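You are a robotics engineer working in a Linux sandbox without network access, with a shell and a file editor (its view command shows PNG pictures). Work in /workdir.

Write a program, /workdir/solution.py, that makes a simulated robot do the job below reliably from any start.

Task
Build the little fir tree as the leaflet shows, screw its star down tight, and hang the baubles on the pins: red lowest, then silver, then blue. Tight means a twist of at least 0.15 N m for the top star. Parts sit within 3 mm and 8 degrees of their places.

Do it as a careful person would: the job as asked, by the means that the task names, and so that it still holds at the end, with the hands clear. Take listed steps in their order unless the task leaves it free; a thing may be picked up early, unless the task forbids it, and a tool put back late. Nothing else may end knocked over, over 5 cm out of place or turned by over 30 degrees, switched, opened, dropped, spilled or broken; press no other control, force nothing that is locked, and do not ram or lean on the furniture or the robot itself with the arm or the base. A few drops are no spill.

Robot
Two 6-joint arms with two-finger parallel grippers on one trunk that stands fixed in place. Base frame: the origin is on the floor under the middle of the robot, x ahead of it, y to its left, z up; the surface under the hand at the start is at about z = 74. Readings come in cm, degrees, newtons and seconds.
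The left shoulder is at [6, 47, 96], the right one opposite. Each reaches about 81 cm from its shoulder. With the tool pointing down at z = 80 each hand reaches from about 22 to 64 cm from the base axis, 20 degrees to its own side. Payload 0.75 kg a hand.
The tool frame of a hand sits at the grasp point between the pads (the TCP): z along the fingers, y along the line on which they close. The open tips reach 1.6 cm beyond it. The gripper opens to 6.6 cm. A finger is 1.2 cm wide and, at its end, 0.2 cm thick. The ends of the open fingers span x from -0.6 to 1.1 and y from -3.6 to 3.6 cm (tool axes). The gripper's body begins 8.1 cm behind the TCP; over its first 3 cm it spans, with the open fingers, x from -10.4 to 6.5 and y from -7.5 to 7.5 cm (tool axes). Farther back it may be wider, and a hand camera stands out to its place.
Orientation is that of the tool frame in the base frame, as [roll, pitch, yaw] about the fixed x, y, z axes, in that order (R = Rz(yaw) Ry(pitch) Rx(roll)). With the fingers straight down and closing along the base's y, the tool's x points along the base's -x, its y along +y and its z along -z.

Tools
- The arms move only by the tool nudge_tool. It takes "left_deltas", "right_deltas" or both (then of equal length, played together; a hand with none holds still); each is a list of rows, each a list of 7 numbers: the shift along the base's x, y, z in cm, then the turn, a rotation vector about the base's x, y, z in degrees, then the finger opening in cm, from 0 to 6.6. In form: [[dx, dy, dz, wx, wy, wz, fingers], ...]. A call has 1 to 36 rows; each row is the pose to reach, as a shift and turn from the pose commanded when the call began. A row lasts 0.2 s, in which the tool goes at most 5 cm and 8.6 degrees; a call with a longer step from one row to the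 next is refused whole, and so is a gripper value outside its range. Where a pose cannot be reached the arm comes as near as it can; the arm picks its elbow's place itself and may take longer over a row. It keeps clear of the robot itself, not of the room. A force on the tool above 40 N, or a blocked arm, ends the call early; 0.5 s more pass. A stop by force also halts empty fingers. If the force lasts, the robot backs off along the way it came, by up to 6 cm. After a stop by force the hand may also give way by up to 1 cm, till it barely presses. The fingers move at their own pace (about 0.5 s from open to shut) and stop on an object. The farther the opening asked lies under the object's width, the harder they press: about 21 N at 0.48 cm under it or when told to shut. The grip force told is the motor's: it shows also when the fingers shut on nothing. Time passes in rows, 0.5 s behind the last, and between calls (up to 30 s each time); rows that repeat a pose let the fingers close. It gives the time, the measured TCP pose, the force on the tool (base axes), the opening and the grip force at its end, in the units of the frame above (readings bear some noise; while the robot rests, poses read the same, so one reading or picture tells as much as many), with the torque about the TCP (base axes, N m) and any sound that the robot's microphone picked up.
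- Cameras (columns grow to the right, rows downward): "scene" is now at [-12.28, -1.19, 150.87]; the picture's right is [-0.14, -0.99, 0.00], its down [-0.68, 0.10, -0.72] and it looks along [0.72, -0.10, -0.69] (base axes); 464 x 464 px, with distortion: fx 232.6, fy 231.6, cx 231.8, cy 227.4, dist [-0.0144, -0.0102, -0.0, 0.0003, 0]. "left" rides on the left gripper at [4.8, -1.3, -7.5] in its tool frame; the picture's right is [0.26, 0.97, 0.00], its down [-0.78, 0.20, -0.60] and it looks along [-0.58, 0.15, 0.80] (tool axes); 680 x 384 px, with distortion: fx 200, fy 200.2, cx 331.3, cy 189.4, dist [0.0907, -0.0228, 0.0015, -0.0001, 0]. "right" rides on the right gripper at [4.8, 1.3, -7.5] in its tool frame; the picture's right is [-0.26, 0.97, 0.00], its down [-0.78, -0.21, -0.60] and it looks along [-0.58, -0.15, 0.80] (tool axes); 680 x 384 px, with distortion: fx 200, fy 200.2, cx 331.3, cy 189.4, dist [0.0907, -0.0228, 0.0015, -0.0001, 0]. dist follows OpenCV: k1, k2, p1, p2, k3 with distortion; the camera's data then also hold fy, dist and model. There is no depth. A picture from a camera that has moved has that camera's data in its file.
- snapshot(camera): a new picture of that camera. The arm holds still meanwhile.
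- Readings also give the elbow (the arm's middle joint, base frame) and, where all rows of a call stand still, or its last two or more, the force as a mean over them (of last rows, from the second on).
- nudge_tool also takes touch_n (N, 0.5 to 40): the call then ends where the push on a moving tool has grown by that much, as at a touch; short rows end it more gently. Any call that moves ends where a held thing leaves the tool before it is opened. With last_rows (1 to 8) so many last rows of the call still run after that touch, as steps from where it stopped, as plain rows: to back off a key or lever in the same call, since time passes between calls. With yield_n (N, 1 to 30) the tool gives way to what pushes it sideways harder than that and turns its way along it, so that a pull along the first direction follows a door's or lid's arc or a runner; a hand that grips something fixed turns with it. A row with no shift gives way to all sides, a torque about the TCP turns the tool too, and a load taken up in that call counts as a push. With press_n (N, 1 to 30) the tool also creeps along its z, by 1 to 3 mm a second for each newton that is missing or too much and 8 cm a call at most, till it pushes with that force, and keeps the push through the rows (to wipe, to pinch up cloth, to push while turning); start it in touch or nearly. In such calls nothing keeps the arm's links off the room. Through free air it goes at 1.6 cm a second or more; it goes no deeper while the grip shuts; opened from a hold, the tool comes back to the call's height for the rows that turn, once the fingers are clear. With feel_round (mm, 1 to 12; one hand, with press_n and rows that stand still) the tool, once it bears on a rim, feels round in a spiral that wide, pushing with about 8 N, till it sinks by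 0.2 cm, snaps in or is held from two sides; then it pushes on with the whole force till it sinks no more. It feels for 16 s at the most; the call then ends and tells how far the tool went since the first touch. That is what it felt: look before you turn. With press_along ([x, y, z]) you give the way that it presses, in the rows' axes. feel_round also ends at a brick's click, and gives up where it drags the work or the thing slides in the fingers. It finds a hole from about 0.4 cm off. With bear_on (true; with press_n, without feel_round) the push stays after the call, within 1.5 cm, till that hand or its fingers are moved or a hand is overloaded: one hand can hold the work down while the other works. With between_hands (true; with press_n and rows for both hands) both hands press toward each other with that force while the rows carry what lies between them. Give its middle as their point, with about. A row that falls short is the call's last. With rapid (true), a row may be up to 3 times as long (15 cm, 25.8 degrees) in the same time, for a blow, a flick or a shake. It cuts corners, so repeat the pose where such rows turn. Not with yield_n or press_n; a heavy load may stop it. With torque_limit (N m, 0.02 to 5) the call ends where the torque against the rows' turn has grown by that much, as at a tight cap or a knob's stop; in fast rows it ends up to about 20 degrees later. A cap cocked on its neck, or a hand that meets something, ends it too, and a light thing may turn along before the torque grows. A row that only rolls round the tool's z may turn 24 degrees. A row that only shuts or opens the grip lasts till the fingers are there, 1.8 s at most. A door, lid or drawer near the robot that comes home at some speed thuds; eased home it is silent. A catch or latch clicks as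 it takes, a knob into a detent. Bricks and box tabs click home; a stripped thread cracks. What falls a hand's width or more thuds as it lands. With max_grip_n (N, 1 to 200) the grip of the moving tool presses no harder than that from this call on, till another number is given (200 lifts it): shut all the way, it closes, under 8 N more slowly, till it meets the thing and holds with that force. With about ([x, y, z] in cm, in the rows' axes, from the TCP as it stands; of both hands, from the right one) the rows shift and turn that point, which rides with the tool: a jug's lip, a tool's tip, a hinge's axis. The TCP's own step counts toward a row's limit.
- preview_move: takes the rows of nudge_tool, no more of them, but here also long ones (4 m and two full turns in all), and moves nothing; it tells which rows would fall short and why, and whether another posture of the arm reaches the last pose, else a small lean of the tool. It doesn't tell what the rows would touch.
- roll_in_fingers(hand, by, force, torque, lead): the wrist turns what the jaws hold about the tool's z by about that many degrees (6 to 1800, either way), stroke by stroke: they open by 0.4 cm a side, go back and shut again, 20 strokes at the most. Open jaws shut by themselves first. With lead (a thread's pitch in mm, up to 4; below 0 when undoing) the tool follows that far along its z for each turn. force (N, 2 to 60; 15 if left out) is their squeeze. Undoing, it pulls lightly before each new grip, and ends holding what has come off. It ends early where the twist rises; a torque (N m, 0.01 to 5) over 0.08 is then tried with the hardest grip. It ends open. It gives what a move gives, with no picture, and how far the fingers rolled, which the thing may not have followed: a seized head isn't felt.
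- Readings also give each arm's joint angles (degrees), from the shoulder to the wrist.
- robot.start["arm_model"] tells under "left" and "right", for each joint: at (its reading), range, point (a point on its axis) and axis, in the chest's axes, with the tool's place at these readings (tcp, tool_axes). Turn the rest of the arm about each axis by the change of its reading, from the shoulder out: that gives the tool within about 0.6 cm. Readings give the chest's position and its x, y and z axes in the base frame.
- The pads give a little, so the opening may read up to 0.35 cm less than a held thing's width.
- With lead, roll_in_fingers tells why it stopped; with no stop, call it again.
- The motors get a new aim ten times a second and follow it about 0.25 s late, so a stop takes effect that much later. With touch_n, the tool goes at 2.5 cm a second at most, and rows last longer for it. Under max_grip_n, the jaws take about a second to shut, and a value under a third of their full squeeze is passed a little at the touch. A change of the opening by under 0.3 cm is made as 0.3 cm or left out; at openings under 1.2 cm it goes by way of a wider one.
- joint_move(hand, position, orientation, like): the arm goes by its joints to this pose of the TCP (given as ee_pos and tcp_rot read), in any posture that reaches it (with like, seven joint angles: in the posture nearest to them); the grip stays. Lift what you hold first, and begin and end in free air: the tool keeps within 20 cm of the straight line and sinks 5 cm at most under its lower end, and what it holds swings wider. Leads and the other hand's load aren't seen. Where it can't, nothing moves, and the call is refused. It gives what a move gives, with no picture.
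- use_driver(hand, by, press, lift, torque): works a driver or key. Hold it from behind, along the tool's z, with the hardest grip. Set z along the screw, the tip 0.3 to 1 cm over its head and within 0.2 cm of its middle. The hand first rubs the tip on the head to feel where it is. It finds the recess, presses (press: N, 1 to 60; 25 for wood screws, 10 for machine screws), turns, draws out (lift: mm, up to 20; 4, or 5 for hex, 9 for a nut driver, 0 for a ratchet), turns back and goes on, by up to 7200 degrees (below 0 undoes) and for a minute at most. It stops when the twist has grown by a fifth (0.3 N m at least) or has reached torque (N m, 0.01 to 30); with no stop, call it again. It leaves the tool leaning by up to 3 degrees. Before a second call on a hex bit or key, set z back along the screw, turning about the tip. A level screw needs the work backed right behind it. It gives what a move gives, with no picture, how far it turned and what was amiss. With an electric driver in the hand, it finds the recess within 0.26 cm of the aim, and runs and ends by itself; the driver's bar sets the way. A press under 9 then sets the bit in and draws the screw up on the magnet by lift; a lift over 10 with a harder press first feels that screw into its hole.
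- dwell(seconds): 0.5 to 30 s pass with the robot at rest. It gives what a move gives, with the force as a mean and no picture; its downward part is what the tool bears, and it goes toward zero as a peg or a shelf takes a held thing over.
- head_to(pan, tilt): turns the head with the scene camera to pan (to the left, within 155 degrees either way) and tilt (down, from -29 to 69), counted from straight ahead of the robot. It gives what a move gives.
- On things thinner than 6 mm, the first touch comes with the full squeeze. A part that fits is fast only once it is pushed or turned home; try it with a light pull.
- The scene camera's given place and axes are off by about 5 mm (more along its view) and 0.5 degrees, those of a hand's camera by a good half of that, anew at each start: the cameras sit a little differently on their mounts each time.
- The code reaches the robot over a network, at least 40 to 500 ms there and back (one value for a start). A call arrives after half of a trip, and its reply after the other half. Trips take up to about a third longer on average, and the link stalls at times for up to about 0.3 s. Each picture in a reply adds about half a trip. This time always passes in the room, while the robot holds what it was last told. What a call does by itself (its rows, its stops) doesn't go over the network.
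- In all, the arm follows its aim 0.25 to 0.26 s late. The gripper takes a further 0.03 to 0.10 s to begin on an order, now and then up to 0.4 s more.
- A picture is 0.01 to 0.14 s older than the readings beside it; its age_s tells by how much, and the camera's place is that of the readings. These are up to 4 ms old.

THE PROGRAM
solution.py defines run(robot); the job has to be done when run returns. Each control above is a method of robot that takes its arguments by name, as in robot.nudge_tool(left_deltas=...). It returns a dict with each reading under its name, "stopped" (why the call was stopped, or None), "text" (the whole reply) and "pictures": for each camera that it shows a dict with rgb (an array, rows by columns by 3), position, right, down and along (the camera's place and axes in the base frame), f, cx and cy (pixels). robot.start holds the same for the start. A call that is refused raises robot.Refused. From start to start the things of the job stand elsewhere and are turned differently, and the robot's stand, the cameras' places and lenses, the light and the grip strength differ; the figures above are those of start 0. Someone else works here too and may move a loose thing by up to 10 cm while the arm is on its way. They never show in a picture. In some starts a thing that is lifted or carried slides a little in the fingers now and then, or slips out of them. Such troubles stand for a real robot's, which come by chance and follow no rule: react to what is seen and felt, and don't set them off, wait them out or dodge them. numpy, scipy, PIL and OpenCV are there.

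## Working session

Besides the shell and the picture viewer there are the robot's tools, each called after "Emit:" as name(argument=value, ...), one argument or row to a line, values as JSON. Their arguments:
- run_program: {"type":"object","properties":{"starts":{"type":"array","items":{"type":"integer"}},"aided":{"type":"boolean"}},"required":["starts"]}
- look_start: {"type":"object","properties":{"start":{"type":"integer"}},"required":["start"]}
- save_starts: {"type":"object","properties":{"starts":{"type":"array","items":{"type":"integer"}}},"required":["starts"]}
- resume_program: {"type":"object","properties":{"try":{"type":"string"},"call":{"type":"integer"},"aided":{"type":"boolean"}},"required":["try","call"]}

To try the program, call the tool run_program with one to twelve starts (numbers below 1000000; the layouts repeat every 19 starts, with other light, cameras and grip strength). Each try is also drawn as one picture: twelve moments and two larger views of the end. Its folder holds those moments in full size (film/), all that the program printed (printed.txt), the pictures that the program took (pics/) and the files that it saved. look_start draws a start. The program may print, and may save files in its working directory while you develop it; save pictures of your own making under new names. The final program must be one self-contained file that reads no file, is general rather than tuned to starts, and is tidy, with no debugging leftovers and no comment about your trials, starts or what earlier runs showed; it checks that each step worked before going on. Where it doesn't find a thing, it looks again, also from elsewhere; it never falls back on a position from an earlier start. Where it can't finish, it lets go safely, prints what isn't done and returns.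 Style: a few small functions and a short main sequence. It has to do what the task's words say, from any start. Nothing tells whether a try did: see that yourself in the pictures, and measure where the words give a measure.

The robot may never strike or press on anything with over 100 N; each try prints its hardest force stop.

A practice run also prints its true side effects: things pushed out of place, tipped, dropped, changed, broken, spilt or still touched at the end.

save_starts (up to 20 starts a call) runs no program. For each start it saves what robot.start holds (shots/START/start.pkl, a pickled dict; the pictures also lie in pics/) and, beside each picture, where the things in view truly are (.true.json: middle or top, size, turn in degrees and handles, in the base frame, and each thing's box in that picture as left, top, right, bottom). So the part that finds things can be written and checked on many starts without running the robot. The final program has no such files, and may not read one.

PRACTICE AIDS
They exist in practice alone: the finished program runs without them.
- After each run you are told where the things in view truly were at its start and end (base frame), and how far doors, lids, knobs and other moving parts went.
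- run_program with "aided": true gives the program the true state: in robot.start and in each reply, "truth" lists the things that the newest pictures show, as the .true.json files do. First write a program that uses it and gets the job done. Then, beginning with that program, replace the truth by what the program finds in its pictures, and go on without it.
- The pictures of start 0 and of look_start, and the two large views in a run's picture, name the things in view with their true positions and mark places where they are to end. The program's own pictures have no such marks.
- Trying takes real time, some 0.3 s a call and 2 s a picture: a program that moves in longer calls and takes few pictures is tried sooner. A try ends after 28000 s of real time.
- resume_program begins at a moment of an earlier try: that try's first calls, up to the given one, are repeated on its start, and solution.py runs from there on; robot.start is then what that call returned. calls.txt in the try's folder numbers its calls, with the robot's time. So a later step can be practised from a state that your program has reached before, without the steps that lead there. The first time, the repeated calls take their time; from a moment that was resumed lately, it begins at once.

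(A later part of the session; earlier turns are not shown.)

```bash
cd /workdir; cat w/src/40_kinds.py w/src/45_find.py w/src/50_world.py
```

```text
# ------------------------------------------------------------------- parts

TABLE, BOARD = 74.0, 74.8
POT, POST, STUD = 4.0, 18.2, 19.8
STAR_FOOT, RING, PIN_SLOPE = 2.75, 2.4, 20
WIRE, DARK, GOLD = range(3)


@dataclass(eq=False)
class Grip:
    """A way to take a part: across its axis at the height `anchor`, from one of so many sides, within these angles."""
    width: float
    anchor: float = 0.0
    sides: int = 360
    pitches: tuple = (0, 360)
    rolls: tuple = (0, 0)
    leans: tuple = (0, 0)
    depths: tuple = (0.3, 1.25)
    pad: float = 0.28

    @property
    def opening(self):
        return self.width + 1.3

    def grasps(self, u):
        """Tool poses in the part's frame, from rows of four numbers between 0 and 1."""
        side = 360 / self.sides * np.floor(self.sides * u[:, 0])
        pitch, roll, lean, depth = (np.interp(u[:, k], [0, 1], span)
                                    for k, span in ((1, self.pitches), (2, self.rolls), (2, self.leans), (3, self.depths)))
        return shift(self.anchor * Z) @ pointing(side, pitch, roll) @ spin(0, lean) @ shift(-self.pad * X - depth[:, None] * Z)


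@dataclass(eq=False)
class Kind:
    """A sort of part, with z along the way it stands on the tree."""
    name: str
    tint: tuple                 # its colour as log(red / green), log(blue / green)
    shape: np.ndarray           # its edges
    blob: np.ndarray            # edges that look alike however it lies
    core: np.ndarray            # points that show its colour
    balls: np.ndarray           # balls that cover it
    tilts: tuple                # the ways it may lie
    heights: tuple              # how high its origin may lie above the floor
    grip: Grip
    rise: float = 0.0           # how far it reaches below its origin when upright
    marks: np.ndarray = None
    reach: float = 0.0          # a bough's half length

    def shown(self, poses, views, blur=0):
        """How well its edges and marks show at each pose."""
        score = evidence(self.shape, poses, views, blur)[0]
        return score if self.marks is None else 0.65 * score + 0.35 * staining(self.marks, poses, views)

    def likeness(self, tints):
        return np.exp(-(length(tints - self.tint) / (0.17 + 0.3 * length(self.tint))) ** 2)


def stand_kind():
    square = mirrored([[0.444, 0.444]])
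    post = [edges(between([x, y, 5], [x, y, POST], 0.8), Z, np.sign(x) * X, np.sign(y) * Y) for x, y in square]
    pot = rim(5.85, POT - 0.08, 0, 90, 40)
    top = [contour(square, POST, 1, 0.3), rod(18.8 * Z, 19.6 * Z, 0.28, 0.15), rim(0.2, STUD, 90, 45, 8)]
    balls = np.r_[with_radius(between(POT * Z, STUD * Z, 0.8), 0.6), with_radius(circle(4.9, 3, 24), 1.1),
                  with_radius(np.r_[circle(3.1, 2.5, 12), circle(1.2, 2.5, 4)], 1.6)]
    return Kind('stand', (0.84, 0.03), np.concatenate([pot] + post + top), pot, circle(4, POT, 8), balls, (0,), (0,),
                Grip(0.89, anchor=14.5, sides=4, pitches=(45, 90), depths=(0, 0.3)))


def sleeve_kind():
    ends = [np.r_[rim(0.65, 1.3 * s, 90 * s, 90 * s, 16), rim(1.5, 1.3 * s, 90 * s, 0, 24)] for s in (1, -1)]
    balls = with_radius(np.r_[circle(0.9, 0.7, 8), circle(0.9, -0.7, 8)], 0.75)
    return Kind('sleeve', (0.33, -0.22), np.concatenate([rod(-1.3 * Z, 1.3 * Z, 1.5)] + ends), ball(1.65),
                circle(1, 0, 4), balls, (0, 30, 90), (1.3, 1.7, 2.1), Grip(3.0), 1.3)


def bead_kind():
    ends = [np.r_[rim(0.65, 0.9 * s, 90 * s, 90 * s, 16, 1.5), rim(0.95, 0.9 * s, 90 * s, 40 * s, weight=0.6),
                  rim(1.25, 0.485 * s, 40 * s, 0, weight=0.8)] for s in (1, -1)]
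    return Kind('bead', (0.25, -0.32), np.concatenate([rod(-0.48 * Z, 0.48 * Z, 1.25)] + ends), ball(1.25),
                circle(0.9, 0, 4), with_radius(circle(0.4, 0, 6), 0.9), (0, 45, 90), (0.9, 1.3, 1.7), Grip(2.5), 0.9,
                np.concatenate([marks(circle(0.35, 0.9 * s, 5), DARK, s * Z) for s in (1, -1)]))


def bough_kind(name, reach, pinned):
    widths = np.array([[1.4, 1.5], [0.6 * reach, 1.26], [reach, 0.6]])
    snow = [[0.8 * reach, 0], [0.714 * reach, -0.84], [reach - 0.15, -0.5], [reach - 0.15, 0.5], [0.714 * reach, 0.84]]
    end = contour(snow, 0.5, 1, 0.4, walls=False)
    along = np.linspace(0.5 - reach, reach - 0.5, int(2 * reach))
    inset = np.interp(np.abs(along), *widths.T) - 0.55
    balls = with_radius(np.concatenate([np.c_[along, side * inset, 0 * along] for side in (-1, 1)]), 0.62)
    if pinned:
        pin = [reach + 0.2, 0, -0.04], [reach + 1.7, 0, 0.5]
        end = np.r_[end, rod(*pin, 0.135, 0.4)]
        balls = np.r_[balls, with_radius(np.r_[between(*pin, 0.4), between(*pin, 0.4) * [-1, 1, 1]], 0.25)]
    hole = contour(mirrored([[0.47, 0.47]]), 0.5, 1, 0.25, walls=False)
    shape = np.r_[slab(mirrored(widths), -0.5, 0.5, 0.8), hole, end, posed(end, spin(2, 180))]
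    return Kind(name, (-0.4, -0.22), shape, rim(0.52, 0.5, 90, 90, 16), circle(1, 0.3, 6), balls, (0, 18), (0.5, 0.9, 1.3, 1.7, 2.1),
                Grip(3.0, sides=2, pitches=(30, 150), depths=(0.7, 1.6)), 0.5, reach=reach)


def star_kind():
    corners = circle(1, 0, 20)[(5 + 2 * np.arange(10)) % 20, :2] * np.tile([[2.3], [1.15]], (5, 1))
    plate = posed(slab(corners, -0.4, 0.4, 0.38), spin(0, 90))
    plate = plate[(plate[:, 2] > -1) | (np.abs(plate[:, 0]) > 1.22)]
    collar = np.r_[rim(1.2, 0, -90, 0, 24), rim(1.2, 1.2, 0, 45, 24, 0.6), rod(0.1 * Z, 1.1 * Z, 1.2), rim(0.31, 0, -90, -90, 10)]
    points = np.c_[corners[::2, 0], np.zeros(5), corners[::2, 1]]
    balls = np.r_[with_radius(0.85 * points, 0.45), with_radius(0.4 * points, 0.7), with_radius(circle(0.6, -2.15, 6), 0.7)]
    return Kind('star', (0.2, -0.9), np.r_[plate, posed(collar, shift(-STAR_FOOT * Z))], None,
                0.4 * points, balls, (0, 90, 92, 102), (0.7, 1.2, 1.7), Grip(2.6, anchor=-2.2, depths=(0.5, 1.55)), STAR_FOOT,
                marks(np.r_[0.7 * points, circle(0.8, -2.3, 5)], GOLD))


def bauble_kind(colour, tint):
    loop = circle(1, 0, 20)
    ring = np.concatenate([edges(0.75 * loop, np.cross(Z, loop), radius=r) for r in (0.09, -0.09)])
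    shape = np.r_[ball(1.29), rod(1.3 * Z, 1.6 * Z, 0.375, 0.15), rim(0.375, 1.6, 90, 0, 10), posed(ring, shift(RING * Z) @ spin(1, 90))]
    balls = np.r_[[[0, 0, 0, 1.3]], with_radius(carry(shift(RING * Z) @ spin(1, 90), circle(0.65, 0, 8)), 0.25)]
    return Kind(colour + ' bauble', tint, shape, ball(1.29), circle(0.8, 0, 4), balls, (0, 80, 112, 140), (1.3, 1.7, 2.1),
                Grip(2.6, rolls=(0, 360)), 1.3, marks(carry(shift(RING * Z) @ spin(1, 90), 0.75 * loop), WIRE))


STAND, SLEEVE, BEAD, STAR = stand_kind(), sleeve_kind(), bead_kind(), star_kind()
BOUGHS = [bough_kind('longest bough', 10.5, True), bough_kind('long bough', 8.9, True), bough_kind('medium bough', 7.3, True),
          bough_kind('short bough', 5.5, False), bough_kind('shortest bough', 3.7, False)]
BAUBLES = [bauble_kind('red', (1.9, 0.2)), bauble_kind('silver', (0.07, -0.02)), bauble_kind('blue', (-0.86, 0.54))]
STACK = [SLEEVE, BOUGHS[0], BEAD, BOUGHS[1], BEAD, BOUGHS[2], BEAD, BOUGHS[3], BEAD, BOUGHS[4]]
KIT = [*BOUGHS, STAR, *2 * BAUBLES, *4 * [BEAD], SLEEVE]
ASKEW = Grip(3.0, sides=2, pitches=(60, 120), leans=(-35, 35), depths=(0.6, 1.0))
BY_PLATE = Grip(0.8, anchor=0.3, sides=2, pitches=(90, 90), depths=(0.5, 0.7), pad=0.0)


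# ----------------------------------------------------------------- finding

SURE, LIKELY, POSSIBLE = 0.55, 0.35, 0.25


def nearest(views, point, count=6):
    return sorted((view for view in views if view.sees(point)), key=lambda view: length(view.eye - point))[:count]


def tints_at(points, views, within=45):
    """The colour that most pictures show at each point; NaN where none does."""
    seen = []
    for view in views:
        colours = view.colours.at(view.project(points))
        shown = (colours[..., 3] > 0.99) & (length(points - view.eye) < within)
        seen.append(np.where(shown[..., None], np.log((colours[..., [0, 2]] + 8) / (colours[..., [1]] + 8)), np.nan))
    ranked = np.sort(seen, 0)
    return np.take_along_axis(ranked, np.isfinite(ranked).sum(0, keepdims=True) // 2, 0)[0]


def balance(arm, views):
    """Takes the colour cast out of a hand camera, going by the table's cloth and the boards."""
    tints = tints_at(grid(np.arange(30, 60), np.arange(-50, 50), [BOARD]), views)
    red, blue = np.nanpercentile(tints * [1, -1], [25, 85], axis=0).mean(0) * [1, -1] - [0.02, -0.06]
    arm.gains = np.float32(np.exp(max(red, 0, blue) - np.array([red, 0, blue])))
    for view in views:
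        del view.maps['colours']


def merit(kind, pose, views):
    """How well the pictures bear out such a part at this pose: about 0.6 if true, 0.1 if not."""
    if not views:
        return 0.0
    likeness = np.nan_to_num(kind.likeness(tints_at(carry(pose, kind.core), views))).mean()
    return min(kind.shown(pose, views), evidence(kind.shape, pose, views)[0] + 0.08) * min(1.0, likeness / 0.4)


def settle(kind, poses, views, spread):
    """The pose that fits best, searched from these guesses; `spread` tells which ways it may vary."""
    for blur in (2, 1):
        best = np.resize(poses[np.argsort(-kind.shown(poses, views, blur))[:6]], (6, 4, 4))
        scatter = np.minimum(spread, [0.3] * 3 + [14] * 3) * RANDOM.random((72, 2)).repeat(3, 1)
        poses = np.r_[best, moved(np.tile(best, (12, 1, 1)), RANDOM.normal(size=(72, 6)) * scatter)]
    return fit(kind.shape, poses[kind.shown(poses, views, 1).argmax()], views, spread, reach=0.3)


def peaks(kind, spots, views):
    """The spots that look most like the middle of such a part, the best first."""
    tiles, scores = np.unique(spots[:, :2] // 6, axis=0, return_inverse=True)[1].ravel(), np.zeros(len(spots))
    core = kind.core if kind.blob is not None else circle(1, 0, 6)
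    for tile in range(tiles.max() + 1):
        members = np.flatnonzero(tiles == tile)
        close = nearest(views, spots[members].mean(0), 8)
        if close:
            scores[members] = np.nan_to_num(kind.likeness(tints_at(spots[members, None] + core, close))).mean(1)
            scores[scores < 0.25 * (tiles == tile)] = 0
            members = members[scores[members] > 0]
            if len(members) and kind.blob is not None:
                scores[members] = np.minimum(scores[members], 0.6) * evidence(kind.blob, shift(spots[members]), close, 2)[0]
    while scores.max() > 0.02:
        spot = spots[scores.argmax()]
        scores[length(spots - spot) < 2.2] = 0
        yield spot


def identify(kind, spot, views, count=300):
    """The merit and the pose of such a part at about this spot, however it lies."""
    close, poses = nearest(views, spot + kind.core.mean(0)), []
    for tilt in kind.tilts if close else ():
        if kind in BAUBLES:
            start = fit(kind.blob, shift(spot), close, (0.3, 0.3, 0.1, 0.1, 0.1, 0.1), reach=0.35, rounds=4)
        else:
            start = shift(spot + RANDOM.normal(size=(count, 3)) * 0.22)
        first, last = RANDOM.uniform(0, 360, (2, count))
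        if kind is STAR and tilt > 90:
            last = RANDOM.normal(90, 12, count)
        guesses = start @ spin(2, first) @ spin(1, RANDOM.normal(tilt, 9, count)) @ spin(2, last)
        lowest = (carry(guesses, kind.balls[:, :3])[..., 2] - kind.balls[:, 3]).min(1)
        if lowest.max() > TABLE - 0.6:
            poses.append(settle(kind, guesses[lowest > TABLE - 0.6], close, (1, 1, 1, 30, 30, 30)))
    if not poses:
        return 0.0, shift(spot)
    pose = poses[kind.shown(np.array(poses), close).argmax()]
    return merit(kind, pose, close), pose


def look_alikes(kind):
    return next((family for family in (BOUGHS, [BEAD, SLEEVE]) if kind in family), [kind])


def census(kinds, floor, views, taken, least):
    """Looks for these parts above the floor points, away from the places taken. Returns (kind, pose) of those found."""
    wanted, taken, guesses, found = list(kinds), list(taken), [], []

    def free(point):
        return all(length(point - other) > 1.8 for other in taken)

    def accept(bar):
        for score, pose, kind in sorted(guesses, key=lambda guess: -guess[0]):
            ground = floor[length((floor - place(pose))[:, :2]).argmin(), 2]
            if score > bar and kind in wanted and free(place(pose)) and pose[2, 3] > ground - 0.1:
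                wanted.remove(kind)
                taken.append(place(pose))
                found.append((kind, pose))

    for kind in dict.fromkeys(kinds):
        spots = np.concatenate([floor + height * Z for height in kind.heights])
        for spot in itertools.islice(filter(free, peaks(kind, spots, views)), kinds.count(kind) + 10):
            if kind not in wanted:
                break
            guesses.append(max(((*identify(other, spot, views), other) for other in look_alikes(kind)), key=lambda guess: guess[0]))
            accept(SURE)
    accept(least)
    return found


# ---------------------------------------------------------------- the room

class Part:
    """A thing of the job. Its `seat` is its pose on its `base`: the stand, an arm, or None for the room."""

    def __init__(self, kind, pose):
        self.kind, self.base, self.seat, self.lay = kind, None, pose, pose

    @property
    def pose(self):
        return self.base.pose @ self.seat if self.base else self.seat

    def put(self, pose, base=None):
        self.base, self.seat = base, inverse(base.pose) @ pose if base else pose
        self.lay = self.lay if base else pose

    @property
    def balls(self):
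        return carry_balls(self.pose, self.kind.balls)


class Room:
    """The arms and all that is known of what lies around them."""

    def __init__(self, robot):
        self.robot, self.arms = robot, [Arm(robot, 'left'), Arm(robot, 'right')]
        self.arms[0].partner, self.arms[1].partner = self.arms[::-1]
        self.parts, self.stand, self.steps, self.front, self.mistaken = [], None, [], 24.0, []
        self.keep_out = np.zeros((0, 4))
        self.solids = [block([0, 120], [-90, 90], [0, TABLE]), block([-30, 14], [-60, 60], [0, 88])]

    def on(self, base):
        return [part for part in self.parts if part.base is base and part is not self.stand]

    def nearest(self, point):
        """The loose parts, the nearest to the point first."""
        return sorted(self.on(None), key=lambda part: length(place(part.pose) - point))

    def floor(self, points):
        """The points of the table, the boards or the racks that lie under these."""
        points = points * [1, 1, 0] + TABLE * Z
        for step in self.steps:
            top = step.hull.max_bound[2]
            points[step.gap(points * [1, 1, 0] + (TABLE + 0.1) * Z) < 0, 2] = top
        return points

    def floor_near(self, point, span):
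        points = grid(np.arange(self.front - 1, 78, 0.5), np.arange(-56, 56, 0.5), [0])
        points = self.floor(points[(length((points - point)[:, :2]) < span) & (length((points - place(self.stand.pose))[:, :2]) > 6)])
        return points[np.min([solid.gap(points + Z) for solid in self.solids], 0) > 0]

    def obstacles(self, arm=None, skip=()):
        """Balls for the parts and, for an arm that is to move, for the other arm."""
        balls = [self.keep_out] + [part.balls for part in self.parts if part not in skip and (part.base or 0) is not arm]
        if arm:
            other = arm.partner
            balls += [other.links(other.pose), with_radius(carry(other.pose, hand_points(other.width)), 0.2)]
        return np.concatenate(balls)

    def clearance(self, balls, obstacles):
        solids = [(solid.gap(balls[..., :3]) - balls[..., 3]).min(-1) for solid in self.solids + self.steps]
        return np.min(solids + [ball_gap(balls, obstacles)], 0)

    def load(self, arm):
        """Balls for what the hand holds, in its own frame."""
        return np.concatenate([np.zeros((0, 4))] + [carry_balls(part.seat, part.kind.balls) for part in self.on(arm)])

    def gap(self, arm, poses, opening, obstacles, loaded=False):
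        """How far the arm stays from everything with its tool at each of these poses."""
        points = carry(poses, hand_points(opening))
        low, high = points.min((0, 1)) - 5, points.max((0, 1)) + 5
        close = obstacles[((obstacles[:, :3] > low) & (obstacles[:, :3] < high)).all(1)]
        gaps = [solid.gap(points).min(-1) for solid in self.solids + self.steps]
        if loaded and self.on(arm):
            gaps.append(self.clearance(carry_balls(poses, self.load(arm)), obstacles))
        return np.min(gaps + [hand_gap(poses, opening, close), self.clearance(arm.links(poses), obstacles)], 0)


def match_rectangle(mask, points, half, side=0):
    """Where a rectangle of this half size fills the mask best, with nothing before or beside it."""
    offsets, options = grid(np.arange(-30, 30.1, 0.5), np.arange(-30, 30.1, 0.5), [0]), []
    for yaw in range(-24, 25, 2):
        local = offsets @ spin(2, yaw)[:3, :3]
        outside = (np.abs(local[:, :2]) - half).max(1)
        kernel = np.where(outside < 0, 1.0, -1.0 * ((outside < 2) & (local[:, 0] < half[0])))
        score = cv2.filter2D(np.float32(mask), -1, kernel.reshape(121, 121), borderType=cv2.BORDER_CONSTANT).ravel()
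        score[points[:, 1] * side < 0] = 0
        options.append((score.max(), upright(points[score.argmax()], yaw)))
    return max(options, key=lambda option: option[0])[1]


def map_furniture(room, views):
    """Finds the table's front edge, the boards and the leaflet, and levels the arms' frame on the boards."""
    xs = np.arange(18, 82, 0.5)
    points = grid(xs, np.arange(-58, 58, 0.5), [BOARD])
    red, blue = tints_at(points, views).T.reshape(2, len(xs), -1)
    warmth = red - blue - np.nanpercentile((red - blue)[(xs > 30) & (xs < 58)], 20)
    edge = np.argmax((warmth < 0.25).mean(1) > 0.3)
    warmth[:edge + 1] = np.nan
    wood, paper = (warmth > 0.55) & (red < 0.5), (warmth > 0.17) & (warmth < 0.6) & (xs[:, None] > 52)
    outline_, boards = slab(mirrored([[14.95, 12.97]]), -0.78, -0.06, 1.5), []
    for side in (1, -1):
        pose = match_rectangle(wood, points, (15, 13), side)
        boards.append(fit(outline_, pose, nearest(views, place(pose), 10), reach=1.0))
    across, middle = unit(place(boards[0]) - place(boards[1])), np.mean(place(np.array(boards)), 0)
    up = unit(np.cross(np.cross(across, boards[0][:3, 2] + boards[1][:3, 2]), across))
    level = shift([*middle[:2], BOARD]) @ turn(np.degrees(np.cross(up, Z))) @ shift(-middle)
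    for arm in room.arms:
        arm.level = level
    for view in views:
        view.locate()
    boards = [upright([*place(board)[:2], BOARD], heading(board[:3, 0])) for board in boards]
    room.front = xs[edge]
    room.steps = [block([-15, 15], [-13, 13], [-5, 0], board) for board in boards]
    room.steps += [block([x - 1.5, x + 1.5], [-6, 10], [-5, 0.8], boards[1]) for x in (-10, -3.5)]
    leaflet = match_rectangle(paper, points, (2.6, 21)) @ shift(-3 * X)
    room.solids.append(Hull(carry(leaflet, np.r_[grid([0, 28], [-22, 22], [-5, 0]), grid([14.5, 28], [-22, 22], [27])])))
```

```bash
cd /workdir; cat w/src/60_plans.py
```

```text
# ---------------------------------------------------------------- planning
# A way of doing something is made from a row of numbers between 0 and 1, and the search
# keeps the row whose poses leave most room. Poses come as [step along the way, row, 4, 4].

TIGHT, WIDE, HOVER = 0.4, 2.0, 6.0


@dataclass
class Stage:
    """Straight moves of one arm through these tool poses, each of which should keep its margin."""
    arm: Arm
    poses: np.ndarray
    opening: float
    obstacles: np.ndarray
    margins: tuple
    loaded: bool = False


def ease(room, stages, cost, bound):
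    """For each row the least share of any margin that it keeps. Only the most promising are tried in full."""
    score = np.minimum(bound, 1.5) + np.zeros(len(cost))
    for stage in stages:
        leaps = np.abs(np.diff(stage.arm.solve(stage.poses), axis=0)).max((0, 2), initial=0)
        lowest = (stage.poses[..., 2, :3] @ hand_points(stage.opening).T).min(-1) + stage.poses[..., 2, 3]
        score = np.min([score, stage.arm.slack(stage.poses).min(0) / 6, (90 - leaps) / 10, (lowest.min(0) - TABLE) / TIGHT], 0)
    tried = np.union1d(np.argsort(cost - score)[:150], np.flatnonzero(score > 0.6)[:200])
    result = score - 100
    for stage in stages:
        for poses, margin in zip(stage.poses, stage.margins):
            gaps = room.gap(stage.arm, poses[tried], stage.opening, stage.obstacles, stage.loaded)
            score[tried] = np.minimum(score[tried], gaps / margin)
    result[tried] = score[tried]
    return result


def choose(room, design, size, what, count=4000):
    """The best result of `design`, and its cost. `design` turns rows into (stages, cost, bound on ease, results)."""
    for _ in range(3):
        u = RANDOM.random((count, size))
        for scatter in (0.06, 0.04, 0.02, 0.01, 0):
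            stages, cost, bound, results = design(u)
            cost = cost + np.zeros(len(u))
            eases = ease(room, stages, cost, bound)
            order = np.argsort(cost - np.minimum(3 * eases - 1.4, np.minimum(eases, 0.75 + 0.25 * eases)))[:10]
            u = np.clip(np.r_[u[order], np.tile(u[order], (8, 1)) + RANDOM.normal(size=(80, size)) * scatter], 0, 0.9999)
        if eases[order[0]] > 0.45:
            return results[..., order[0], :, :], cost[order[0]] + max(0, 1 - eases[order[0]])
    raise Trouble(f'no room to {what}')


def backed(poses, *distances):
    return np.array([poses @ shift(-distance * Z) for distance in distances])


def raised(poses, *heights):
    return np.array([shift(np.multiply.outer(height, Z)) @ poses for height in heights])


def taking(room, arm, part, grip, grasps):
    """The stages, the cost and the bound on ease of picking the part up with these grasps."""
    tool = part.pose @ grasps
    stages = [Stage(arm, backed(tool, HOVER, 1.5, 0), grip.opening, room.obstacles(arm), (1.2, TIGHT, TIGHT)),
              Stage(arm, raised(tool, 0, 5), grip.width, room.obstacles(arm, [part]), (TIGHT, 1.2))]
    depth = (inverse(grasps) @ [0, 0, grip.anchor, 1])[:, 2]
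    cost = 0.5 * depth + 0.6 * np.abs(tool[:, 2, 1])
    return stages, cost, (hand_gap(grasps, grip.width, part.kind.balls) + 0.5) / TIGHT


def leaving(room, arm, part, target, tool):
    """The stages of bringing the part to its target along these tool poses, letting go and backing off."""
    opening, obstacles = target.grip.opening, room.obstacles(arm, [part])
    return [Stage(arm, tool, target.grip.width, obstacles, (1.2,) + (TIGHT,) * (len(tool) - 1)),
            Stage(arm, backed(tool[-1], 0, 2.5, target.retreat), opening, obstacles, (TIGHT, TIGHT, 1.5))]


class Target:
    """Where a part is to go. `ways` makes its poses from the hover to the release, their cost and a bound on their ease."""
    size, grip, retreat = 0, None, 7.0

    def __init__(self, room, kind):
        self.room, self.kind, self.grip = room, kind, self.grip or kind.grip


class OnPost(Target):
    """The seat of the stack's part number `level`."""
    size = 3

    def __init__(self, room, level):
        super().__init__(room, STACK[level])
        height = POT + 2 * sum(kind.rise for kind in STACK[:level]) + self.kind.rise
        self.seat = upright(height * Z, 90 * (level // 2 % 2))
        self.entry = STUD + self.kind.rise - height

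    def ways(self, u):
        if self.kind in BOUGHS:
            turned = spin(2, 180 * np.floor(2 * u[:, 0]))
        else:
            turned = spin(2, 360 * u[:, 0]) @ spin(0, 180 * np.floor(2 * u[:, 1]))
        drop = np.minimum(0.1 + 3 * u[:, 2], self.entry - 2.8).clip(0.1)
        return raised(self.room.stand.pose @ self.seat @ turned, self.entry + 1.5, (self.entry + drop) / 2, drop), 0.25 * drop, 9


class OnStud(Target):
    """The star's place, a thread's length above its seat."""
    size, grip, retreat = 1, BY_PLATE, 3.5

    def ways(self, u):
        return raised(upright(place(self.room.stand.pose) + (STUD + STAR_FOOT) * Z, 360 * u[:, 0]), 1.5, 0), 0, 9


class OnPin(Target):
    """The pin at one end (0 or 180 degrees) of a bough."""
    size = 4

    def __init__(self, room, kind, bough, end):
        super().__init__(room, kind)
        self.bough, self.end = bough, end

    @property
    def root(self):
        """The pose at the pin's root, with x along the pin."""
        return self.bough.pose @ spin(2, self.end) @ shift([self.bough.kind.reach + 0.1, 0, -0.07]) @ spin(1, -PIN_SLOPE)

    def ways(self, u):
        swing, twist, tip = (2 * u[:, :3] - 1).T * [[60], [35], [22]]
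        hanging = spin(0, swing) @ spin(1, tip) @ spin(2, twist + 180 * np.floor(2 * u[:, 3])) @ shift(-RING * Z)
        way = np.array([self.root @ shift([along, 0, down]) @ hanging for along, down in ((4, 0), (2.2, 0), (0.75, 0), (0.7, -0.25))])
        return way, (swing / 70) ** 2 + (twist / 45) ** 2 + 0.3 * ((tip - 10) / 30) ** 2, 9


class OnTable(Target):
    """A free, flat spot away from the tree and the boughs' rests, where a part can be laid as it last lay."""
    size = 3

    def __init__(self, room, part):
        super().__init__(room, part.kind)
        self.part, self.lying = part, shift(-place(part.lay)) @ part.lay
        self.grip = ASKEW if part.kind in BOUGHS else self.grip

    def ways(self, u):
        room, balls = self.room, carry_balls(self.lying, self.kind.balls)
        spots = room.floor(np.c_[room.front + 8 + 26 * u[:, 0], 96 * u[:, 1] - 48, u[:, 0]])
        pose = upright(spots + (0.2 - (balls[:, 2] - balls[:, 3]).min()) * Z, 360 * u[:, 2]) @ self.lying
        reach = self.kind.reach + 2.5
        around = carry(pose, grid([-reach, -reach / 2, 0, reach / 2, reach], [-2.5, 2.5], [-2.5, 2.5]))
        flat = (np.ptp(room.floor(around)[..., 2], axis=1) < 0.1) & (around[..., 0].min(1) > room.front + 3)
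        flat &= room.steps[0].gap(spots - 0.5 * Z) > 0
        apart = ball_gap(with_radius(around, 0.0), room.obstacles(skip=[self.part]))
        return raised(pose, 4, 0), 0, np.minimum(apart / 2, length((spots - place(room.stand.pose))[:, :2]) - 16) - 9 * ~flat


class WorkSpot(Target):
    """A place on the table where both arms reach the whole tree and one comes straight down on its top."""
    size, YAW = 2, -40

    def ways(self, u):
        room, (left, right) = self.room, self.room.arms
        spots = np.c_[room.front + 6.5 + 20 * u[:, 0], 30 * u[:, 1] - 12, np.full(len(u), TABLE)]
        boards = np.min([step.gap(spots) for step in room.steps], 0)
        loose = ball_gap(with_radius(spots[:, None], 0.0), room.obstacles(skip=[room.stand]))
        cost = 0.08 * length(spots - right.shoulder) + 0.15 * np.maximum(36 - spots[:, 0], 0) + 0.2 * np.maximum(10 - loose, 0)
        bound = np.minimum(boards - 5.7, 53.5 - length((spots - left.shoulder)[:, :2]))
        start = room.stand.lay
        way = [upright(spots + share * (place(start) - spots), self.YAW + share * (heading(start[:3, 0]) - self.YAW)) for share in (0.75, 0.5, 0.25, 0)]
        return np.r_[raised(np.array(way), 2.5)[0], way[-1:]], cost, bound


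def plan_move(room, arm, part, target):
    """A grasp that both picks the part up and brings it to its target."""
    def design(u):
        grasps, (way, price, limit) = target.grip.grasps(u), target.ways(u[:, 4:])
        stages, cost, bound = taking(room, arm, part, target.grip, grasps)
        return stages + leaving(room, arm, part, target, way @ grasps), cost + price, np.minimum(bound, limit), grasps
    return choose(room, design, 4 + target.size, f'move the {part.kind.name}', count=12000)


def plan_way(room, arm, part, target):
    """The way to the target for a part as it sits in the hand, and its cost."""
    def design(u):
        way, cost, bound = target.ways(u)
        return leaving(room, arm, part, target, way @ inverse(part.seat)), cost, bound, way
    return choose(room, design, target.size, f'place the {part.kind.name}', count=1500)


def plan_second_grasp(room, arm, part, first, target):
    """A grasp for the target that can be made while the other hand holds the part with the grasp `first`."""
    grip, holder = target.grip, with_radius(carry(first, hand_points(part.kind.grip.width)), 0.0)
    opened = with_radius(carry(first, hand_points(part.kind.grip.opening)), 0.0)

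    def design(u):
        grasps, (way, cost, bound) = grip.grasps(u), target.ways(u[:, 4:])
        gaps = [hand_gap(grasps, grip.width, part.kind.balls) + 0.7, hand_gap(grasps, grip.opening, part.kind.balls),
                hand_gap(grasps, grip.width, opened), hand_gap(grasps, grip.width, holder)]
        gaps += [hand_gap(poses, grip.opening, holder) for poses in backed(grasps, 0, 2)]
        gaps.append(hand_gap(grasps, grip.width, carry_balls(first @ shift(-2 * Z) @ inverse(first), opened)))
        return leaving(room, arm, part, target, way @ grasps), cost, np.minimum(np.min(gaps, 0) / TIGHT, bound), grasps
    return choose(room, design, 4 + target.size, f'take the {part.kind.name} over', count=3000)[0]


def plan_meeting(room, part, giver, first, second):
    """A pose of the part at which one hand can give it and the other can take it."""
    obstacles = room.obstacles(skip=[part])

    def design(u):
        poses = shift([28, -20, 84] + u[:, :3] * [26, 40, 30]) @ pointing(360 * u[:, 3], 180 * u[:, 4] - 90, 360 * u[:, 5])
        holds = ((giver, poses @ first), (giver.partner, poses @ second))
        stages = [Stage(arm, backed(tool, 0, HOVER), 4.0, obstacles, (2 * WIDE, WIDE)) for arm, tool in holds]
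        one, two = (arm.links(tool) for arm, tool in holds)
        apart = length(one[:, :, None, :3] - two[:, None, :, :3]).min((1, 2)) - 8
        return stages, 0.02 * (poses[:, 2, 3] - 84), apart / 8, poses
    return choose(room, design, 6, f'hand the {part.kind.name} over', count=12000)[0]


def plan_pick(room, arm, part, liking=np.zeros(3)):
    """Any grasp that picks the part up; `liking` favours some directions of the tool."""
    def design(u):
        grasps = part.kind.grip.grasps(u)
        stages, cost, bound = taking(room, arm, part, part.kind.grip, grasps)
        return stages, grasps[:, :3, 2] @ liking + cost, bound, grasps
    return choose(room, design, 4, f'pick the {part.kind.name} up', count=12000)[0]


def plan_handover(room, giver, part, target):
    """A grasp to pick the part up with, from which the other hand can take it to its target."""
    for _ in range(6):
        with contextlib.suppress(Trouble):
            first = plan_pick(room, giver, part, RANDOM.normal(size=3) * 0.4)
            plan_meeting(room, part, giver, first, plan_second_grasp(room, giver.partner, part, first, target))
            return first
    raise Trouble(f'no way to hand the {part.kind.name} over')


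def plan_look(room, arm, point, distance, rise, earlier):
    """A tool pose whose camera has a free view down on the point, from another side than the earlier views."""
    obstacles = room.obstacles(arm)
    screens = obstacles[(length(obstacles[:, :3] - point) > 2.5) & (length(obstacles[:, :3] - point) < distance)]

    def design(u):
        aims = shift(point) @ pointing(360 * u[:, 0], rise + 50 * u[:, 1] - 25, 360 * u[:, 2]) @ shift(-distance * Z)
        tool = aims @ spin(1, 10 + 22 * u[:, 3]) @ spin(0, 70 * u[:, 4] - 35) @ shift(-place(arm.mount))
        shares = np.linspace(0.3, 0.85, 6)
        sight = place(aims)[:, None] + shares[:, None] * (point - place(aims))[:, None]
        cone = with_radius(sight, 1.8 * shares)
        free = np.min([ball_gap(cone, screens), hand_gap(tool, arm.width, cone),
                       ball_gap(with_radius(carry(inverse(tool), sight), 1.8 * shares), room.load(arm))], 0)
        cost = np.abs(arm.solve(tool) - arm.goal).max(-1) / 250 + length(u[:, [1, 3, 4]] - 0.5) ** 2 + np.maximum(-free, 0)
        cost += sum(np.maximum(50 - angle(place(aims) - point, view.eye - point), 0) / 25 for view in earlier)
        return [Stage(arm, tool[None], arm.width, obstacles, (WIDE,), loaded=True)], cost, 9, tool
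    return choose(room, design, 5, 'look', count=6000)[0]
```

```bash
cd /workdir; cat w/src/70_moves.py w/src/80_job.py
```

```text
# ------------------------------------------------------------------ moving

def travel(room, arm, pose):
    """Takes the hand and its load through free air, by a short way that keeps clear of everything."""
    if not arm.exact:
        arm.jump(arm.pose)
    q, obstacles, options = arm.solve(pose), room.obstacles(arm), []
    lifts = np.outer([0, 5, 10, 16, 24], [0, -1, 0, 0, 0.5, 0])
    swerves = RANDOM.normal(size=(300, 6)) * np.outer(np.linspace(0.3, 1.6, 300), [12, 12, 15, 25, 20, 25])
    for detour in np.r_[lifts, swerves]:
        path = np.r_[[arm.goal], arm.joint_path(q, detour, count=5)]
        poses = arm.pose_at(path)
        gaps = room.gap(arm, poses, max(arm.width, arm.opening), obstacles, loaded=True)
        gone = np.r_[0, np.cumsum(length(np.diff(place(poses), axis=0)))]
        needed = np.minimum(WIDE, np.minimum(gaps[0] + 0.2 * gone, gaps[-1] + 0.2 * (gone[-1] - gone)) - 0.2)
        slack = np.minimum(path - arm.LOW, arm.HIGH - path).min(-1)
        options.append((min((gaps - needed).min(), slack.min() - min(slack[0] - 0.5, -3)), path))
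        if options[-1][0] >= 0:
            break
    spare, path = max(options, key=lambda option: option[0])
    if spare < -1:
        raise Trouble(f'no free way for the {arm.side} arm')
    arm.follow(np.r_[path[1:], path[-1:]])


def park(room, *arms):
    for arm in arms:
        if length(place(arm.pose) - place(arm.rest)) > 2:
            travel(room, arm, arm.rest)


@contextlib.contextmanager
def way_back(arm, pose):
    """Takes the hand straight back to this pose if there is trouble."""
    try:
        yield
    except Trouble:
        arm.line(pose, step=0.8)
        raise


# ----------------------------------------------------------------- looking

SWEEP = [(57, 33, 88, 40, 110), (55, 26, 88, 85, 120), (25, 21, 88, 45, 120), (36, 20, 89, 30, 115), (37, 42, 88, 35, 120),
         (25, 49, 94, -5, 70), (30, 22, 91, -35, 90), (54, 23, 89, -70, 95), (57, 26, 88, -100, 110), (59, 25, 90, -130, 120),
         (41, 20, 90, -145, 70), (57, 46, 88, -105, 100), (46, 49, 90, -95, 85), (28, 39, 87, -90, 120)]


def glances(room, arm, point, count=2, distance=13.0, rise=55.0):
    """New views of the point from different sides. They also tell how the hand's load sits."""
    views, held = [], []
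    for _ in range(count):
        travel(room, arm, plan_look(room, arm, point, distance, rise, views))
        view = arm.look()
        views.append(view.without(carry_balls(arm.pose, room.load(arm))))
        held.append(view.within(arm.pose))
    for part in room.on(arm):
        refit_held(part, held)
    return views


def refit(part, views):
    """Corrects the pose of a loose part; tells whether the views show it about there."""
    pose = fit(part.kind.shape, part.pose, views, (0.5, 0.5, 0.5, 20, 20, 20), reach=0.4)
    score = merit(part.kind, pose, views)
    if score < SURE:
        score, pose = max((score + 0.05, pose), identify(part.kind, place(part.pose), views), key=lambda guess: guess[0])
    if score > LIKELY:
        part.put(pose, part.base)
    return score > LIKELY


def refit_held(part, views):
    """Corrects how the part sits in the hand, from views that are counted from that hand."""
    kind, spread = part.kind, (0.6, 0.04, 0.6, 15, 20, 15) if part.kind in BAUBLES else (0.6, 0.04, 0.6, 1.5, 15, 1.5)
    guesses = moved(part.seat, RANDOM.normal(size=(1500, 6)) * spread * np.linspace(0, 1.3, 1500)[:, None])
    seats = np.array([fit(kind.shape, part.seat, views, spread, reach=0.3), settle(kind, guesses, views, spread)])
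    part.seat = seats[np.argmax(kind.shown(seats, views) + [0.03, 0])]


def tree_shape(room):
    """The edges of the bare post and of the topmost thing below it."""
    stack = [part for part in room.on(room.stand) if part.kind in STACK]
    covered = POT + 2 * sum(part.kind.rise for part in stack)
    below = posed(stack[-1].kind.shape, stack[-1].seat) if stack else STAND.blob
    return np.r_[STAND.shape[STAND.shape[:, 2] > covered], below]


def refit_tree(room, views):
    """Corrects the stand's pose; tells whether the views show it about there."""
    shape = tree_shape(room)
    guesses = shift(grid(np.linspace(-3, 3, 25), np.linspace(-3, 3, 25), [0])) @ room.stand.pose
    guesses = room.stand.pose, guesses[evidence(shape, guesses, views, 2)[0].argmax()]
    poses = np.array([fit(shape, guess, views, (0.4, 0.4, 0.1, 0.1, 0.1, 1.0), reach=0.35) for guess in guesses])
    scores = evidence(shape[length(shape[:, :2]) < 1.7], poses, views)[0] + [0.02, 0]
    pose, found = poses[scores.argmax()], scores.max() > 0.22
    LOG.score = scores
    if found:
        room.stand.put(upright(place(pose), heading(pose[:3, 0])))
    return found


def spot_pot(room):
    """Where the head's camera sees the stand's pot."""
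    view = View(room.robot.snapshot(camera='scene')['pictures']['scene'])
    xs = np.arange(18, 70, 0.4)
    points = grid(xs, np.arange(-36, 36, 0.4), [TABLE + POT - 1])
    red = np.nan_to_num(STAND.likeness(tints_at(points, [view], within=200))).reshape(len(xs), -1)
    radii = length(grid(*[0.4 * np.arange(-22, 23)] * 2)).reshape(45, 45)
    score = cv2.filter2D(red, -1, (radii < 6) - 0.5 * ((radii > 7) & (radii < 9)), borderType=cv2.BORDER_CONSTANT)
    return points[score.argmax()] * [1, 1, 0] + TABLE * Z


def find_tree(room, arm):
    """Finds the stand and its turn wherever it now is."""
    park(room, *room.arms)
    room.stand.put(upright(spot_pot(room), heading(room.stand.pose[:3, 0])))
    views = glances(room, arm, place(room.stand.pose) + 12 * Z, 3, 17.0, 40.0)
    for _ in range(2):
        found = refit_tree(room, views)
        turns = room.stand.pose @ spin(2, np.arange(-45, 45, 1.5))
        room.stand.put(turns[evidence(tree_shape(room), turns, views)[0].argmax()])
    if not found:
        raise Trouble('the stand is not to be seen')
    return views


def look_at_tree(room, arm, height=POST - 1.5):
    """Measures the tree's place with the arm that is to work on it; returns the views."""
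    views = glances(room, arm, place(room.stand.pose) + height * Z, rise=35.0)
    return views if refit_tree(room, views) else find_tree(room, arm)


def add_found(room, floor, views, least):
    """Looks in the views for all parts that are not known."""
    missing = list(KIT)
    for part in room.parts[1:]:
        missing.remove(part.kind)
    taken = room.mistaken + [place(part.pose) for part in room.parts]
    room.parts += [Part(*found) for found in census(missing, floor, views, taken, least)]


def sweep(room):
    """Views of the whole table, each arm on its own side."""
    views = []
    for arm in room.arms:
        park(room, arm.partner)
        for x, y, z, towards, pitch in SWEEP:
            poses = shift([x, y * arm.sign, z] + np.outer(range(12), [-0.5, 1.5 * arm.sign, 0.3])) @ pointing(towards * arm.sign, pitch)
            free = (room.gap(arm, poses, OPEN, room.obstacles(arm)) > WIDE) & (arm.slack(poses) > -3)
            if free.any():
                travel(room, arm, poses[free.argmax()])
                views.append(arm.look())
    return views


def nearer_arm(room, point):
    return room.arms[int(point[1] < place(room.stand.pose)[1] + 3)]


def inspect(room, part):
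    """Looks closely at a loose part and its neighbours, and searches round it if it is gone. Returns the arm and its views."""
    point = place(part.pose)
    arm = nearer_arm(room, point)
    park(room, arm.partner)
    views = glances(room, arm, point, distance=13.0 + 0.4 * part.kind.reach)
    if not refit(part, views):
        room.parts.remove(part)
        add_found(room, room.floor_near(point, 16), views + glances(room, arm, point, 4, 22.0, 65.0), LIKELY)
        room.mistaken = room.mistaken[-3:] + [point]
        raise Trouble(f'the {part.kind.name} is not where it was')
    for other in room.on(None):
        if other is not part and length(place(other.pose) - point) < 6:
            refit(other, views)
    return arm, views


# ---------------------------------------------------------------- handling

def close_on(arm, part, grip):
    arm.grip(0)
    if abs(arm.width - grip.width + 0.1) > 0.4:
        arm.grip(grip.opening)
        raise Trouble(f'the {arm.side} hand missed the {part.kind.name}')


def take(room, arm, part, grip, grasp, views):
    """Closes the fingers on the part, after a last look from just before it."""
    hover, arm.opening = part.pose @ grasp @ shift(-HOVER * Z), grip.opening
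    travel(room, arm, hover)
    views = [*views, arm.look()]
    pose = fit(part.kind.shape, part.pose, views, (0.3, 0.3, 0.3, 1.5, 1.5, 1.5), reach=0.3)
    if part.kind.shown(pose, views[-1:]) < 0.17:
        raise Trouble(f'the {part.kind.name} is not where it was')
    with way_back(arm, hover):
        arm.line(*backed(pose @ grasp, 1.5, 0), step=0.9)
        close_on(arm, part, grip)
    part.base, part.seat = arm, inverse(grasp)


def feel(arm, part):
    """Looks how the part sits in the hand; tells whether that is as before."""
    before = part.seat
    refit_held(part, [arm.look().within(arm.pose)])
    change = difference(part.seat, before)
    return length(change[:3]) < 0.3 and length(change[3:]) < 6


def pick(room, arm, part, grip, grasp, views):
    take(room, arm, part, grip, grasp, views)
    arm.line(shift(5 * Z) @ arm.pose_at(arm.goal), step=1.2)
    feel(arm, part)


def present(room, part, target):
    """Brings the held part to the start of its way to the target; returns that way."""
    arm = part.base
    for _ in range(3):
        way = plan_way(room, arm, part, target)[0]
        travel(room, arm, shift(unit(place(way[0]) - place(way[1]))) @ way[0] @ inverse(part.seat))
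        if feel(arm, part):
            break
    arm.line(way[0] @ inverse(part.seat), step=0.4)
    return way


def let_go(part, target, base):
    """Opens the fingers and backs off."""
    arm = part.base
    arm.grip(target.grip.opening)
    part.put(part.pose, base)
    arm.line(*backed(arm.pose_at(arm.goal), 2.5, target.retreat), step=1.2)


def lay_down(room, part):
    target = OnTable(room, part)
    part.base.line(present(room, part, target)[-1] @ inverse(part.seat), step=1.0)
    let_go(part, target, None)


def put_aside(room, part):
    """Moves a loose part to a free spot; tells whether there was room."""
    arm, views = inspect(room, part)
    target = OnTable(room, part)
    grasp = cost_of(plan_move, room, arm, part, target)[0]
    if grasp is not None:
        pick(room, arm, part, target.grip, grasp, views)
        lay_down(room, part)
    return grasp is not None


def hand_over(room, part, target):
    giver, taker = part.base, part.base.partner
    park(room, taker)
    second = plan_second_grasp(room, taker, part, inverse(part.seat), target)
    travel(room, giver, plan_meeting(room, part, giver, inverse(part.seat), second) @ inverse(part.seat))
    views = glances(room, taker, place(part.pose), rise=20.0)
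    refit_held(part, [view.within(giver.pose) for view in [giver.look(), *views]])
    take(room, taker, part, target.grip, plan_second_grasp(room, taker, part, inverse(part.seat), target), views)
    giver.grip(part.kind.grip.opening)
    giver.line(*backed(giver.pose_at(giver.goal), 2, HOVER), step=1.2)
    refit_held(part, [arm.look().within(taker.pose) for arm in (taker, giver)])
    park(room, giver)


def cost_of(plan, *arguments):
    """The result and the cost of a plan; the cost is infinite if there is none."""
    try:
        return plan(*arguments)
    except Trouble:
        return None, np.inf


def pick_for(room, part, target):
    """Picks a loose part up, if possible with a grasp that suits its target; tells whether there was room."""
    arm, views = inspect(room, part)
    grasp, cost = cost_of(plan_move, room, arm, part, target)
    grip = target.grip
    if cost > 1.8:
        with contextlib.suppress(Trouble):
            grasp, grip = plan_handover(room, arm, part, target), part.kind.grip
    if grasp is not None:
        pick(room, arm, part, grip, grasp, views)
    return grasp is not None


def fetch(room, target):
    """Gets a part for the target into a hand that can take it there."""
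    part = next((part for arm in room.arms for part in room.on(arm)), None)
    if part and part.kind is not target.kind:
        lay_down(room, part)
    if not part or not part.base:
        parts = [part for part in room.nearest(place(room.stand.pose)) if part.kind is target.kind]
        if not parts:
            add_found(room, room.floor_near(0 * X, 99), sweep(room), POSSIBLE)
            raise Trouble(f'no {target.kind.name} was in sight')
        part = next((part for part in parts if pick_for(room, part, target)), None)
        if not part:
            any(put_aside(room, other) for other in room.nearest(place(parts[0].pose))[:3])
            raise Trouble(f'there was no room to pick the {target.kind.name} up')
    if abs(part.base.width - target.grip.width) > 0.6 or cost_of(plan_way, room, part.base, part, target)[1] > 1.8:
        hand_over(room, part, target)
    park(room, part.base.partner)
    return part


# ----------------------------------------------------------------- the job

def survey(room):
    """Calibrates the arms and finds the furniture and the parts."""
    for arm in room.arms:
        arm.jump(arm.rest)
    room.stand = Part(STAND, upright(spot_pot(room)))
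    room.parts = [room.stand]
    room.solids[2:] = [block([0, 120], [-90, 90], [0, TABLE + 6]), Hull(np.r_[grid([57, 99], [-45, 45], [TABLE]), grid([73, 99], [-45, 45], [102])])]
    room.keep_out = with_radius(raised(room.stand.pose, 10, 13)[:, :3, 3], 8.0)
    views = sweep(room)
    for arm in room.arms:
        park(room, *room.arms)
        room.stand.put(upright(spot_pot(room)))
        room.keep_out = with_radius(raised(room.stand.pose, 9, 12, 15, 18)[:, :3, 3], 3.0)
        views += glances(room, arm, place(room.stand.pose) + 12 * Z, 4, 19.0, 42.0)
    park(room, *room.arms)
    calibrate(room.arms, views)
    for arm in room.arms:
        balance(arm, [view for view in views if view.arm is arm])
    room.solids[2:], room.keep_out = [], np.zeros((0, 4))
    map_furniture(room, views)
    refit_tree(room, views[-8:])
    add_found(room, room.floor_near(0 * X, 99), views, POSSIBLE)
    LOG.views = views


def move_stand(room):
    """Sets the stand where both arms reach the whole tree."""
    stand, target, arm = room.stand, WorkSpot(room, STAND), room.arms[RANDOM.integers(2)]
    for part in room.on(None):
        if ball_gap(part.balls, with_radius(between(place(stand.pose), [36, 3, TABLE], 1.0), 7.5)) < 0:
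            put_aside(room, part)
    views = find_tree(room, arm)
    stand.put(upright(place(stand.pose), target.YAW + wrap(heading(stand.pose[:3, 0]) - target.YAW, 90)))
    take(room, arm, stand, STAND.grip, plan_move(room, arm, stand, target)[0], views)
    try:
        arm.line(shift(2.5 * Z) @ arm.pose_at(arm.goal), step=1.2)
        arm.line(*plan_way(room, arm, stand, target)[0] @ inverse(stand.seat), step=1.0)
    finally:
        let_go(stand, target, None)
        stand.put(upright([*place(stand.pose)[:2], TABLE], heading(stand.pose[:3, 0])))
    look_at_tree(room, arm)


def sink(part, pose, enough):
    """Lowers the part towards this pose, wiggling it where it catches; tells whether it got below the height `enough`."""
    arm, phase = part.base, np.linspace(0, 4 * np.pi, 17)
    swing = np.c_[np.cos(phase), np.sin(phase), np.zeros((17, 3)), 20 * np.sin(1.5 * phase)]
    arm.line(pose @ inverse(part.seat), step=0.4)
    for size in (0.1, 0.18, 0.26, 0.34):
        if part.pose[2, 3] > enough:
            arm.line(*moved(pose, size * swing) @ inverse(part.seat), pose @ inverse(part.seat))
    return part.pose[2, 3] < enough


def height_on_post(room, part, target, views):
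    """Finds the part on the post; returns how far above its seat it is, or None if it isn't there."""
    seat = room.stand.pose @ target.seat
    poses = raised(seat, *np.arange(0, target.entry, 0.15))
    pose = poses[np.argmax(part.kind.shown(poses, views, 1) + 0.05 * (np.arange(len(poses)) == 0))]
    pose = fit(part.kind.shape, pose, views, (0.2, 0.2, 0.3, 3, 3, 5), reach=0.3)
    part.put(pose, room.stand)
    return pose[2, 3] - seat[2, 3] if part.kind.shown(pose, views) > 0.25 else None


def thread(room, target):
    """Slides the next part down the post and checks its seat."""
    part = fetch(room, target)
    arm = part.base
    look_at_tree(room, arm)
    way = present(room, part, target)
    grasp, top, lowest = inverse(part.seat), way[0, 2, 3] - 1.5, way[0, 2, 3] - 1.5 - target.entry
    shoulder = top - (STUD - POST) - 1.2
    stops = top - 1.2, *np.linspace(shoulder, min(shoulder, way[-1, 2, 3]), 1 + int(max(shoulder - way[-1, 2, 3] + 2.4, 0) / 2.5))
    with way_back(arm, way[0] @ grasp):
        for stop in stops:
            if not sink(part, shift((stop - way[-1, 2, 3]) * Z) @ way[-1], max(stop + 0.6, lowest + 0.25)):
                break
        if part.pose[2, 3] > top - 0.6:
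            raise Trouble(f'the {part.kind.name} does not go onto the post')
    tool = arm.pose
    arm.line(tool)
    let_go(part, target, room.stand)
    views = glances(room, arm, place(room.stand.pose @ target.seat), rise=35.0)
    height = height_on_post(room, part, target, views)
    if height is None:
        part.put(shift(room.floor(place(part.pose)[None])[0]))
        raise Trouble(f'the {part.kind.name} is not on the post')
    if height > 0.3:
        take(room, arm, part, target.grip, inverse(part.pose) @ shift((part.pose[2, 3] - (tool @ inverse(grasp))[2, 3]) * Z) @ tool, views)
        arm.line(way[0] @ grasp, step=0.8)
        raise Trouble(f'the {part.kind.name} stuck on the post')
    part.seat = upright(place(target.seat), heading(part.seat[:3, 0]))


def hang(room, target):
    """Hangs a bauble on its pin and checks that it stays."""
    part = fetch(room, target)
    arm, bough = part.base, target.bough
    views = glances(room, arm, place(target.root), rise=40.0)
    if not refit_bough(target, views):
        look_at_tree(room, arm)
        raise Trouble('the pin is not where it was')
    way = present(room, part, target)
    with way_back(arm, way[0] @ inverse(part.seat)):
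        arm.line(*way[1:] @ inverse(part.seat), step=0.4)
    let_go(part, target, room.stand)
    if not hangs(room, part, target, glances(room, arm, place(target.root) - 1.5 * Z, rise=30.0)):
        part.put(shift(room.floor(place(part.pose)[None])[0]))
        raise Trouble(f'the {part.kind.name} does not hang on its pin')


def refit_bough(target, views):
    """Corrects the pose of the bough from views of its pin; tells whether they show it."""
    bough = target.bough
    shape = bough.kind.shape[length(carry(bough.pose, bough.kind.shape[:, :3]) - place(target.root)) < 5]
    guesses = bough.pose @ spin(2, np.arange(-8, 8.1, 1))
    pose = fit(shape, guesses[evidence(shape, guesses, views, 1)[0].argmax()], views, (0.3, 0.3, 0.3, 1, 1, 3), reach=0.3)
    LOG.score = evidence(shape, pose, views)[0]
    if evidence(shape, pose, views)[0] < 0.25:
        return False
    bough.put(pose, bough.base)
    return True


def hangs(room, part, target, views):
    spots = carry(target.root, between(0 * X, 1.6 * X, 0.2)) - (RING + 0.5) * Z
    poses = upright(spots[:, None], heading(target.root[:3, 0]) + np.arange(-60, 61, 15)).reshape(-1, 4, 4)
    pose = fit(part.kind.shape, poses[part.kind.shown(poses, views, 1).argmax()], views, (0.3, 0.3, 0.3, 8, 8, 20), reach=0.3)
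    part.put(pose, room.stand)
    LOG.score = merit(part.kind, pose, views)
    return merit(part.kind, pose, views) > 0.25


def recover(room):
    """Notes what has slipped out of the fingers."""
    for arm in room.arms:
        for part in room.on(arm):
            arm.grip(0)
            if arm.width < 0.3:
                part.put(shift(room.floor(place(part.pose)[None])[0]))
                arm.grip(OPEN)


def attempt(room, step, *arguments, tries=6):
    """Does a step of the job, again if need be; tells whether it worked."""
    for _ in range(tries):
        try:
            step(room, *arguments)
            return True
        except (Trouble, room.robot.Refused) as trouble:
            print(trouble)
            recover(room)
    return False
```

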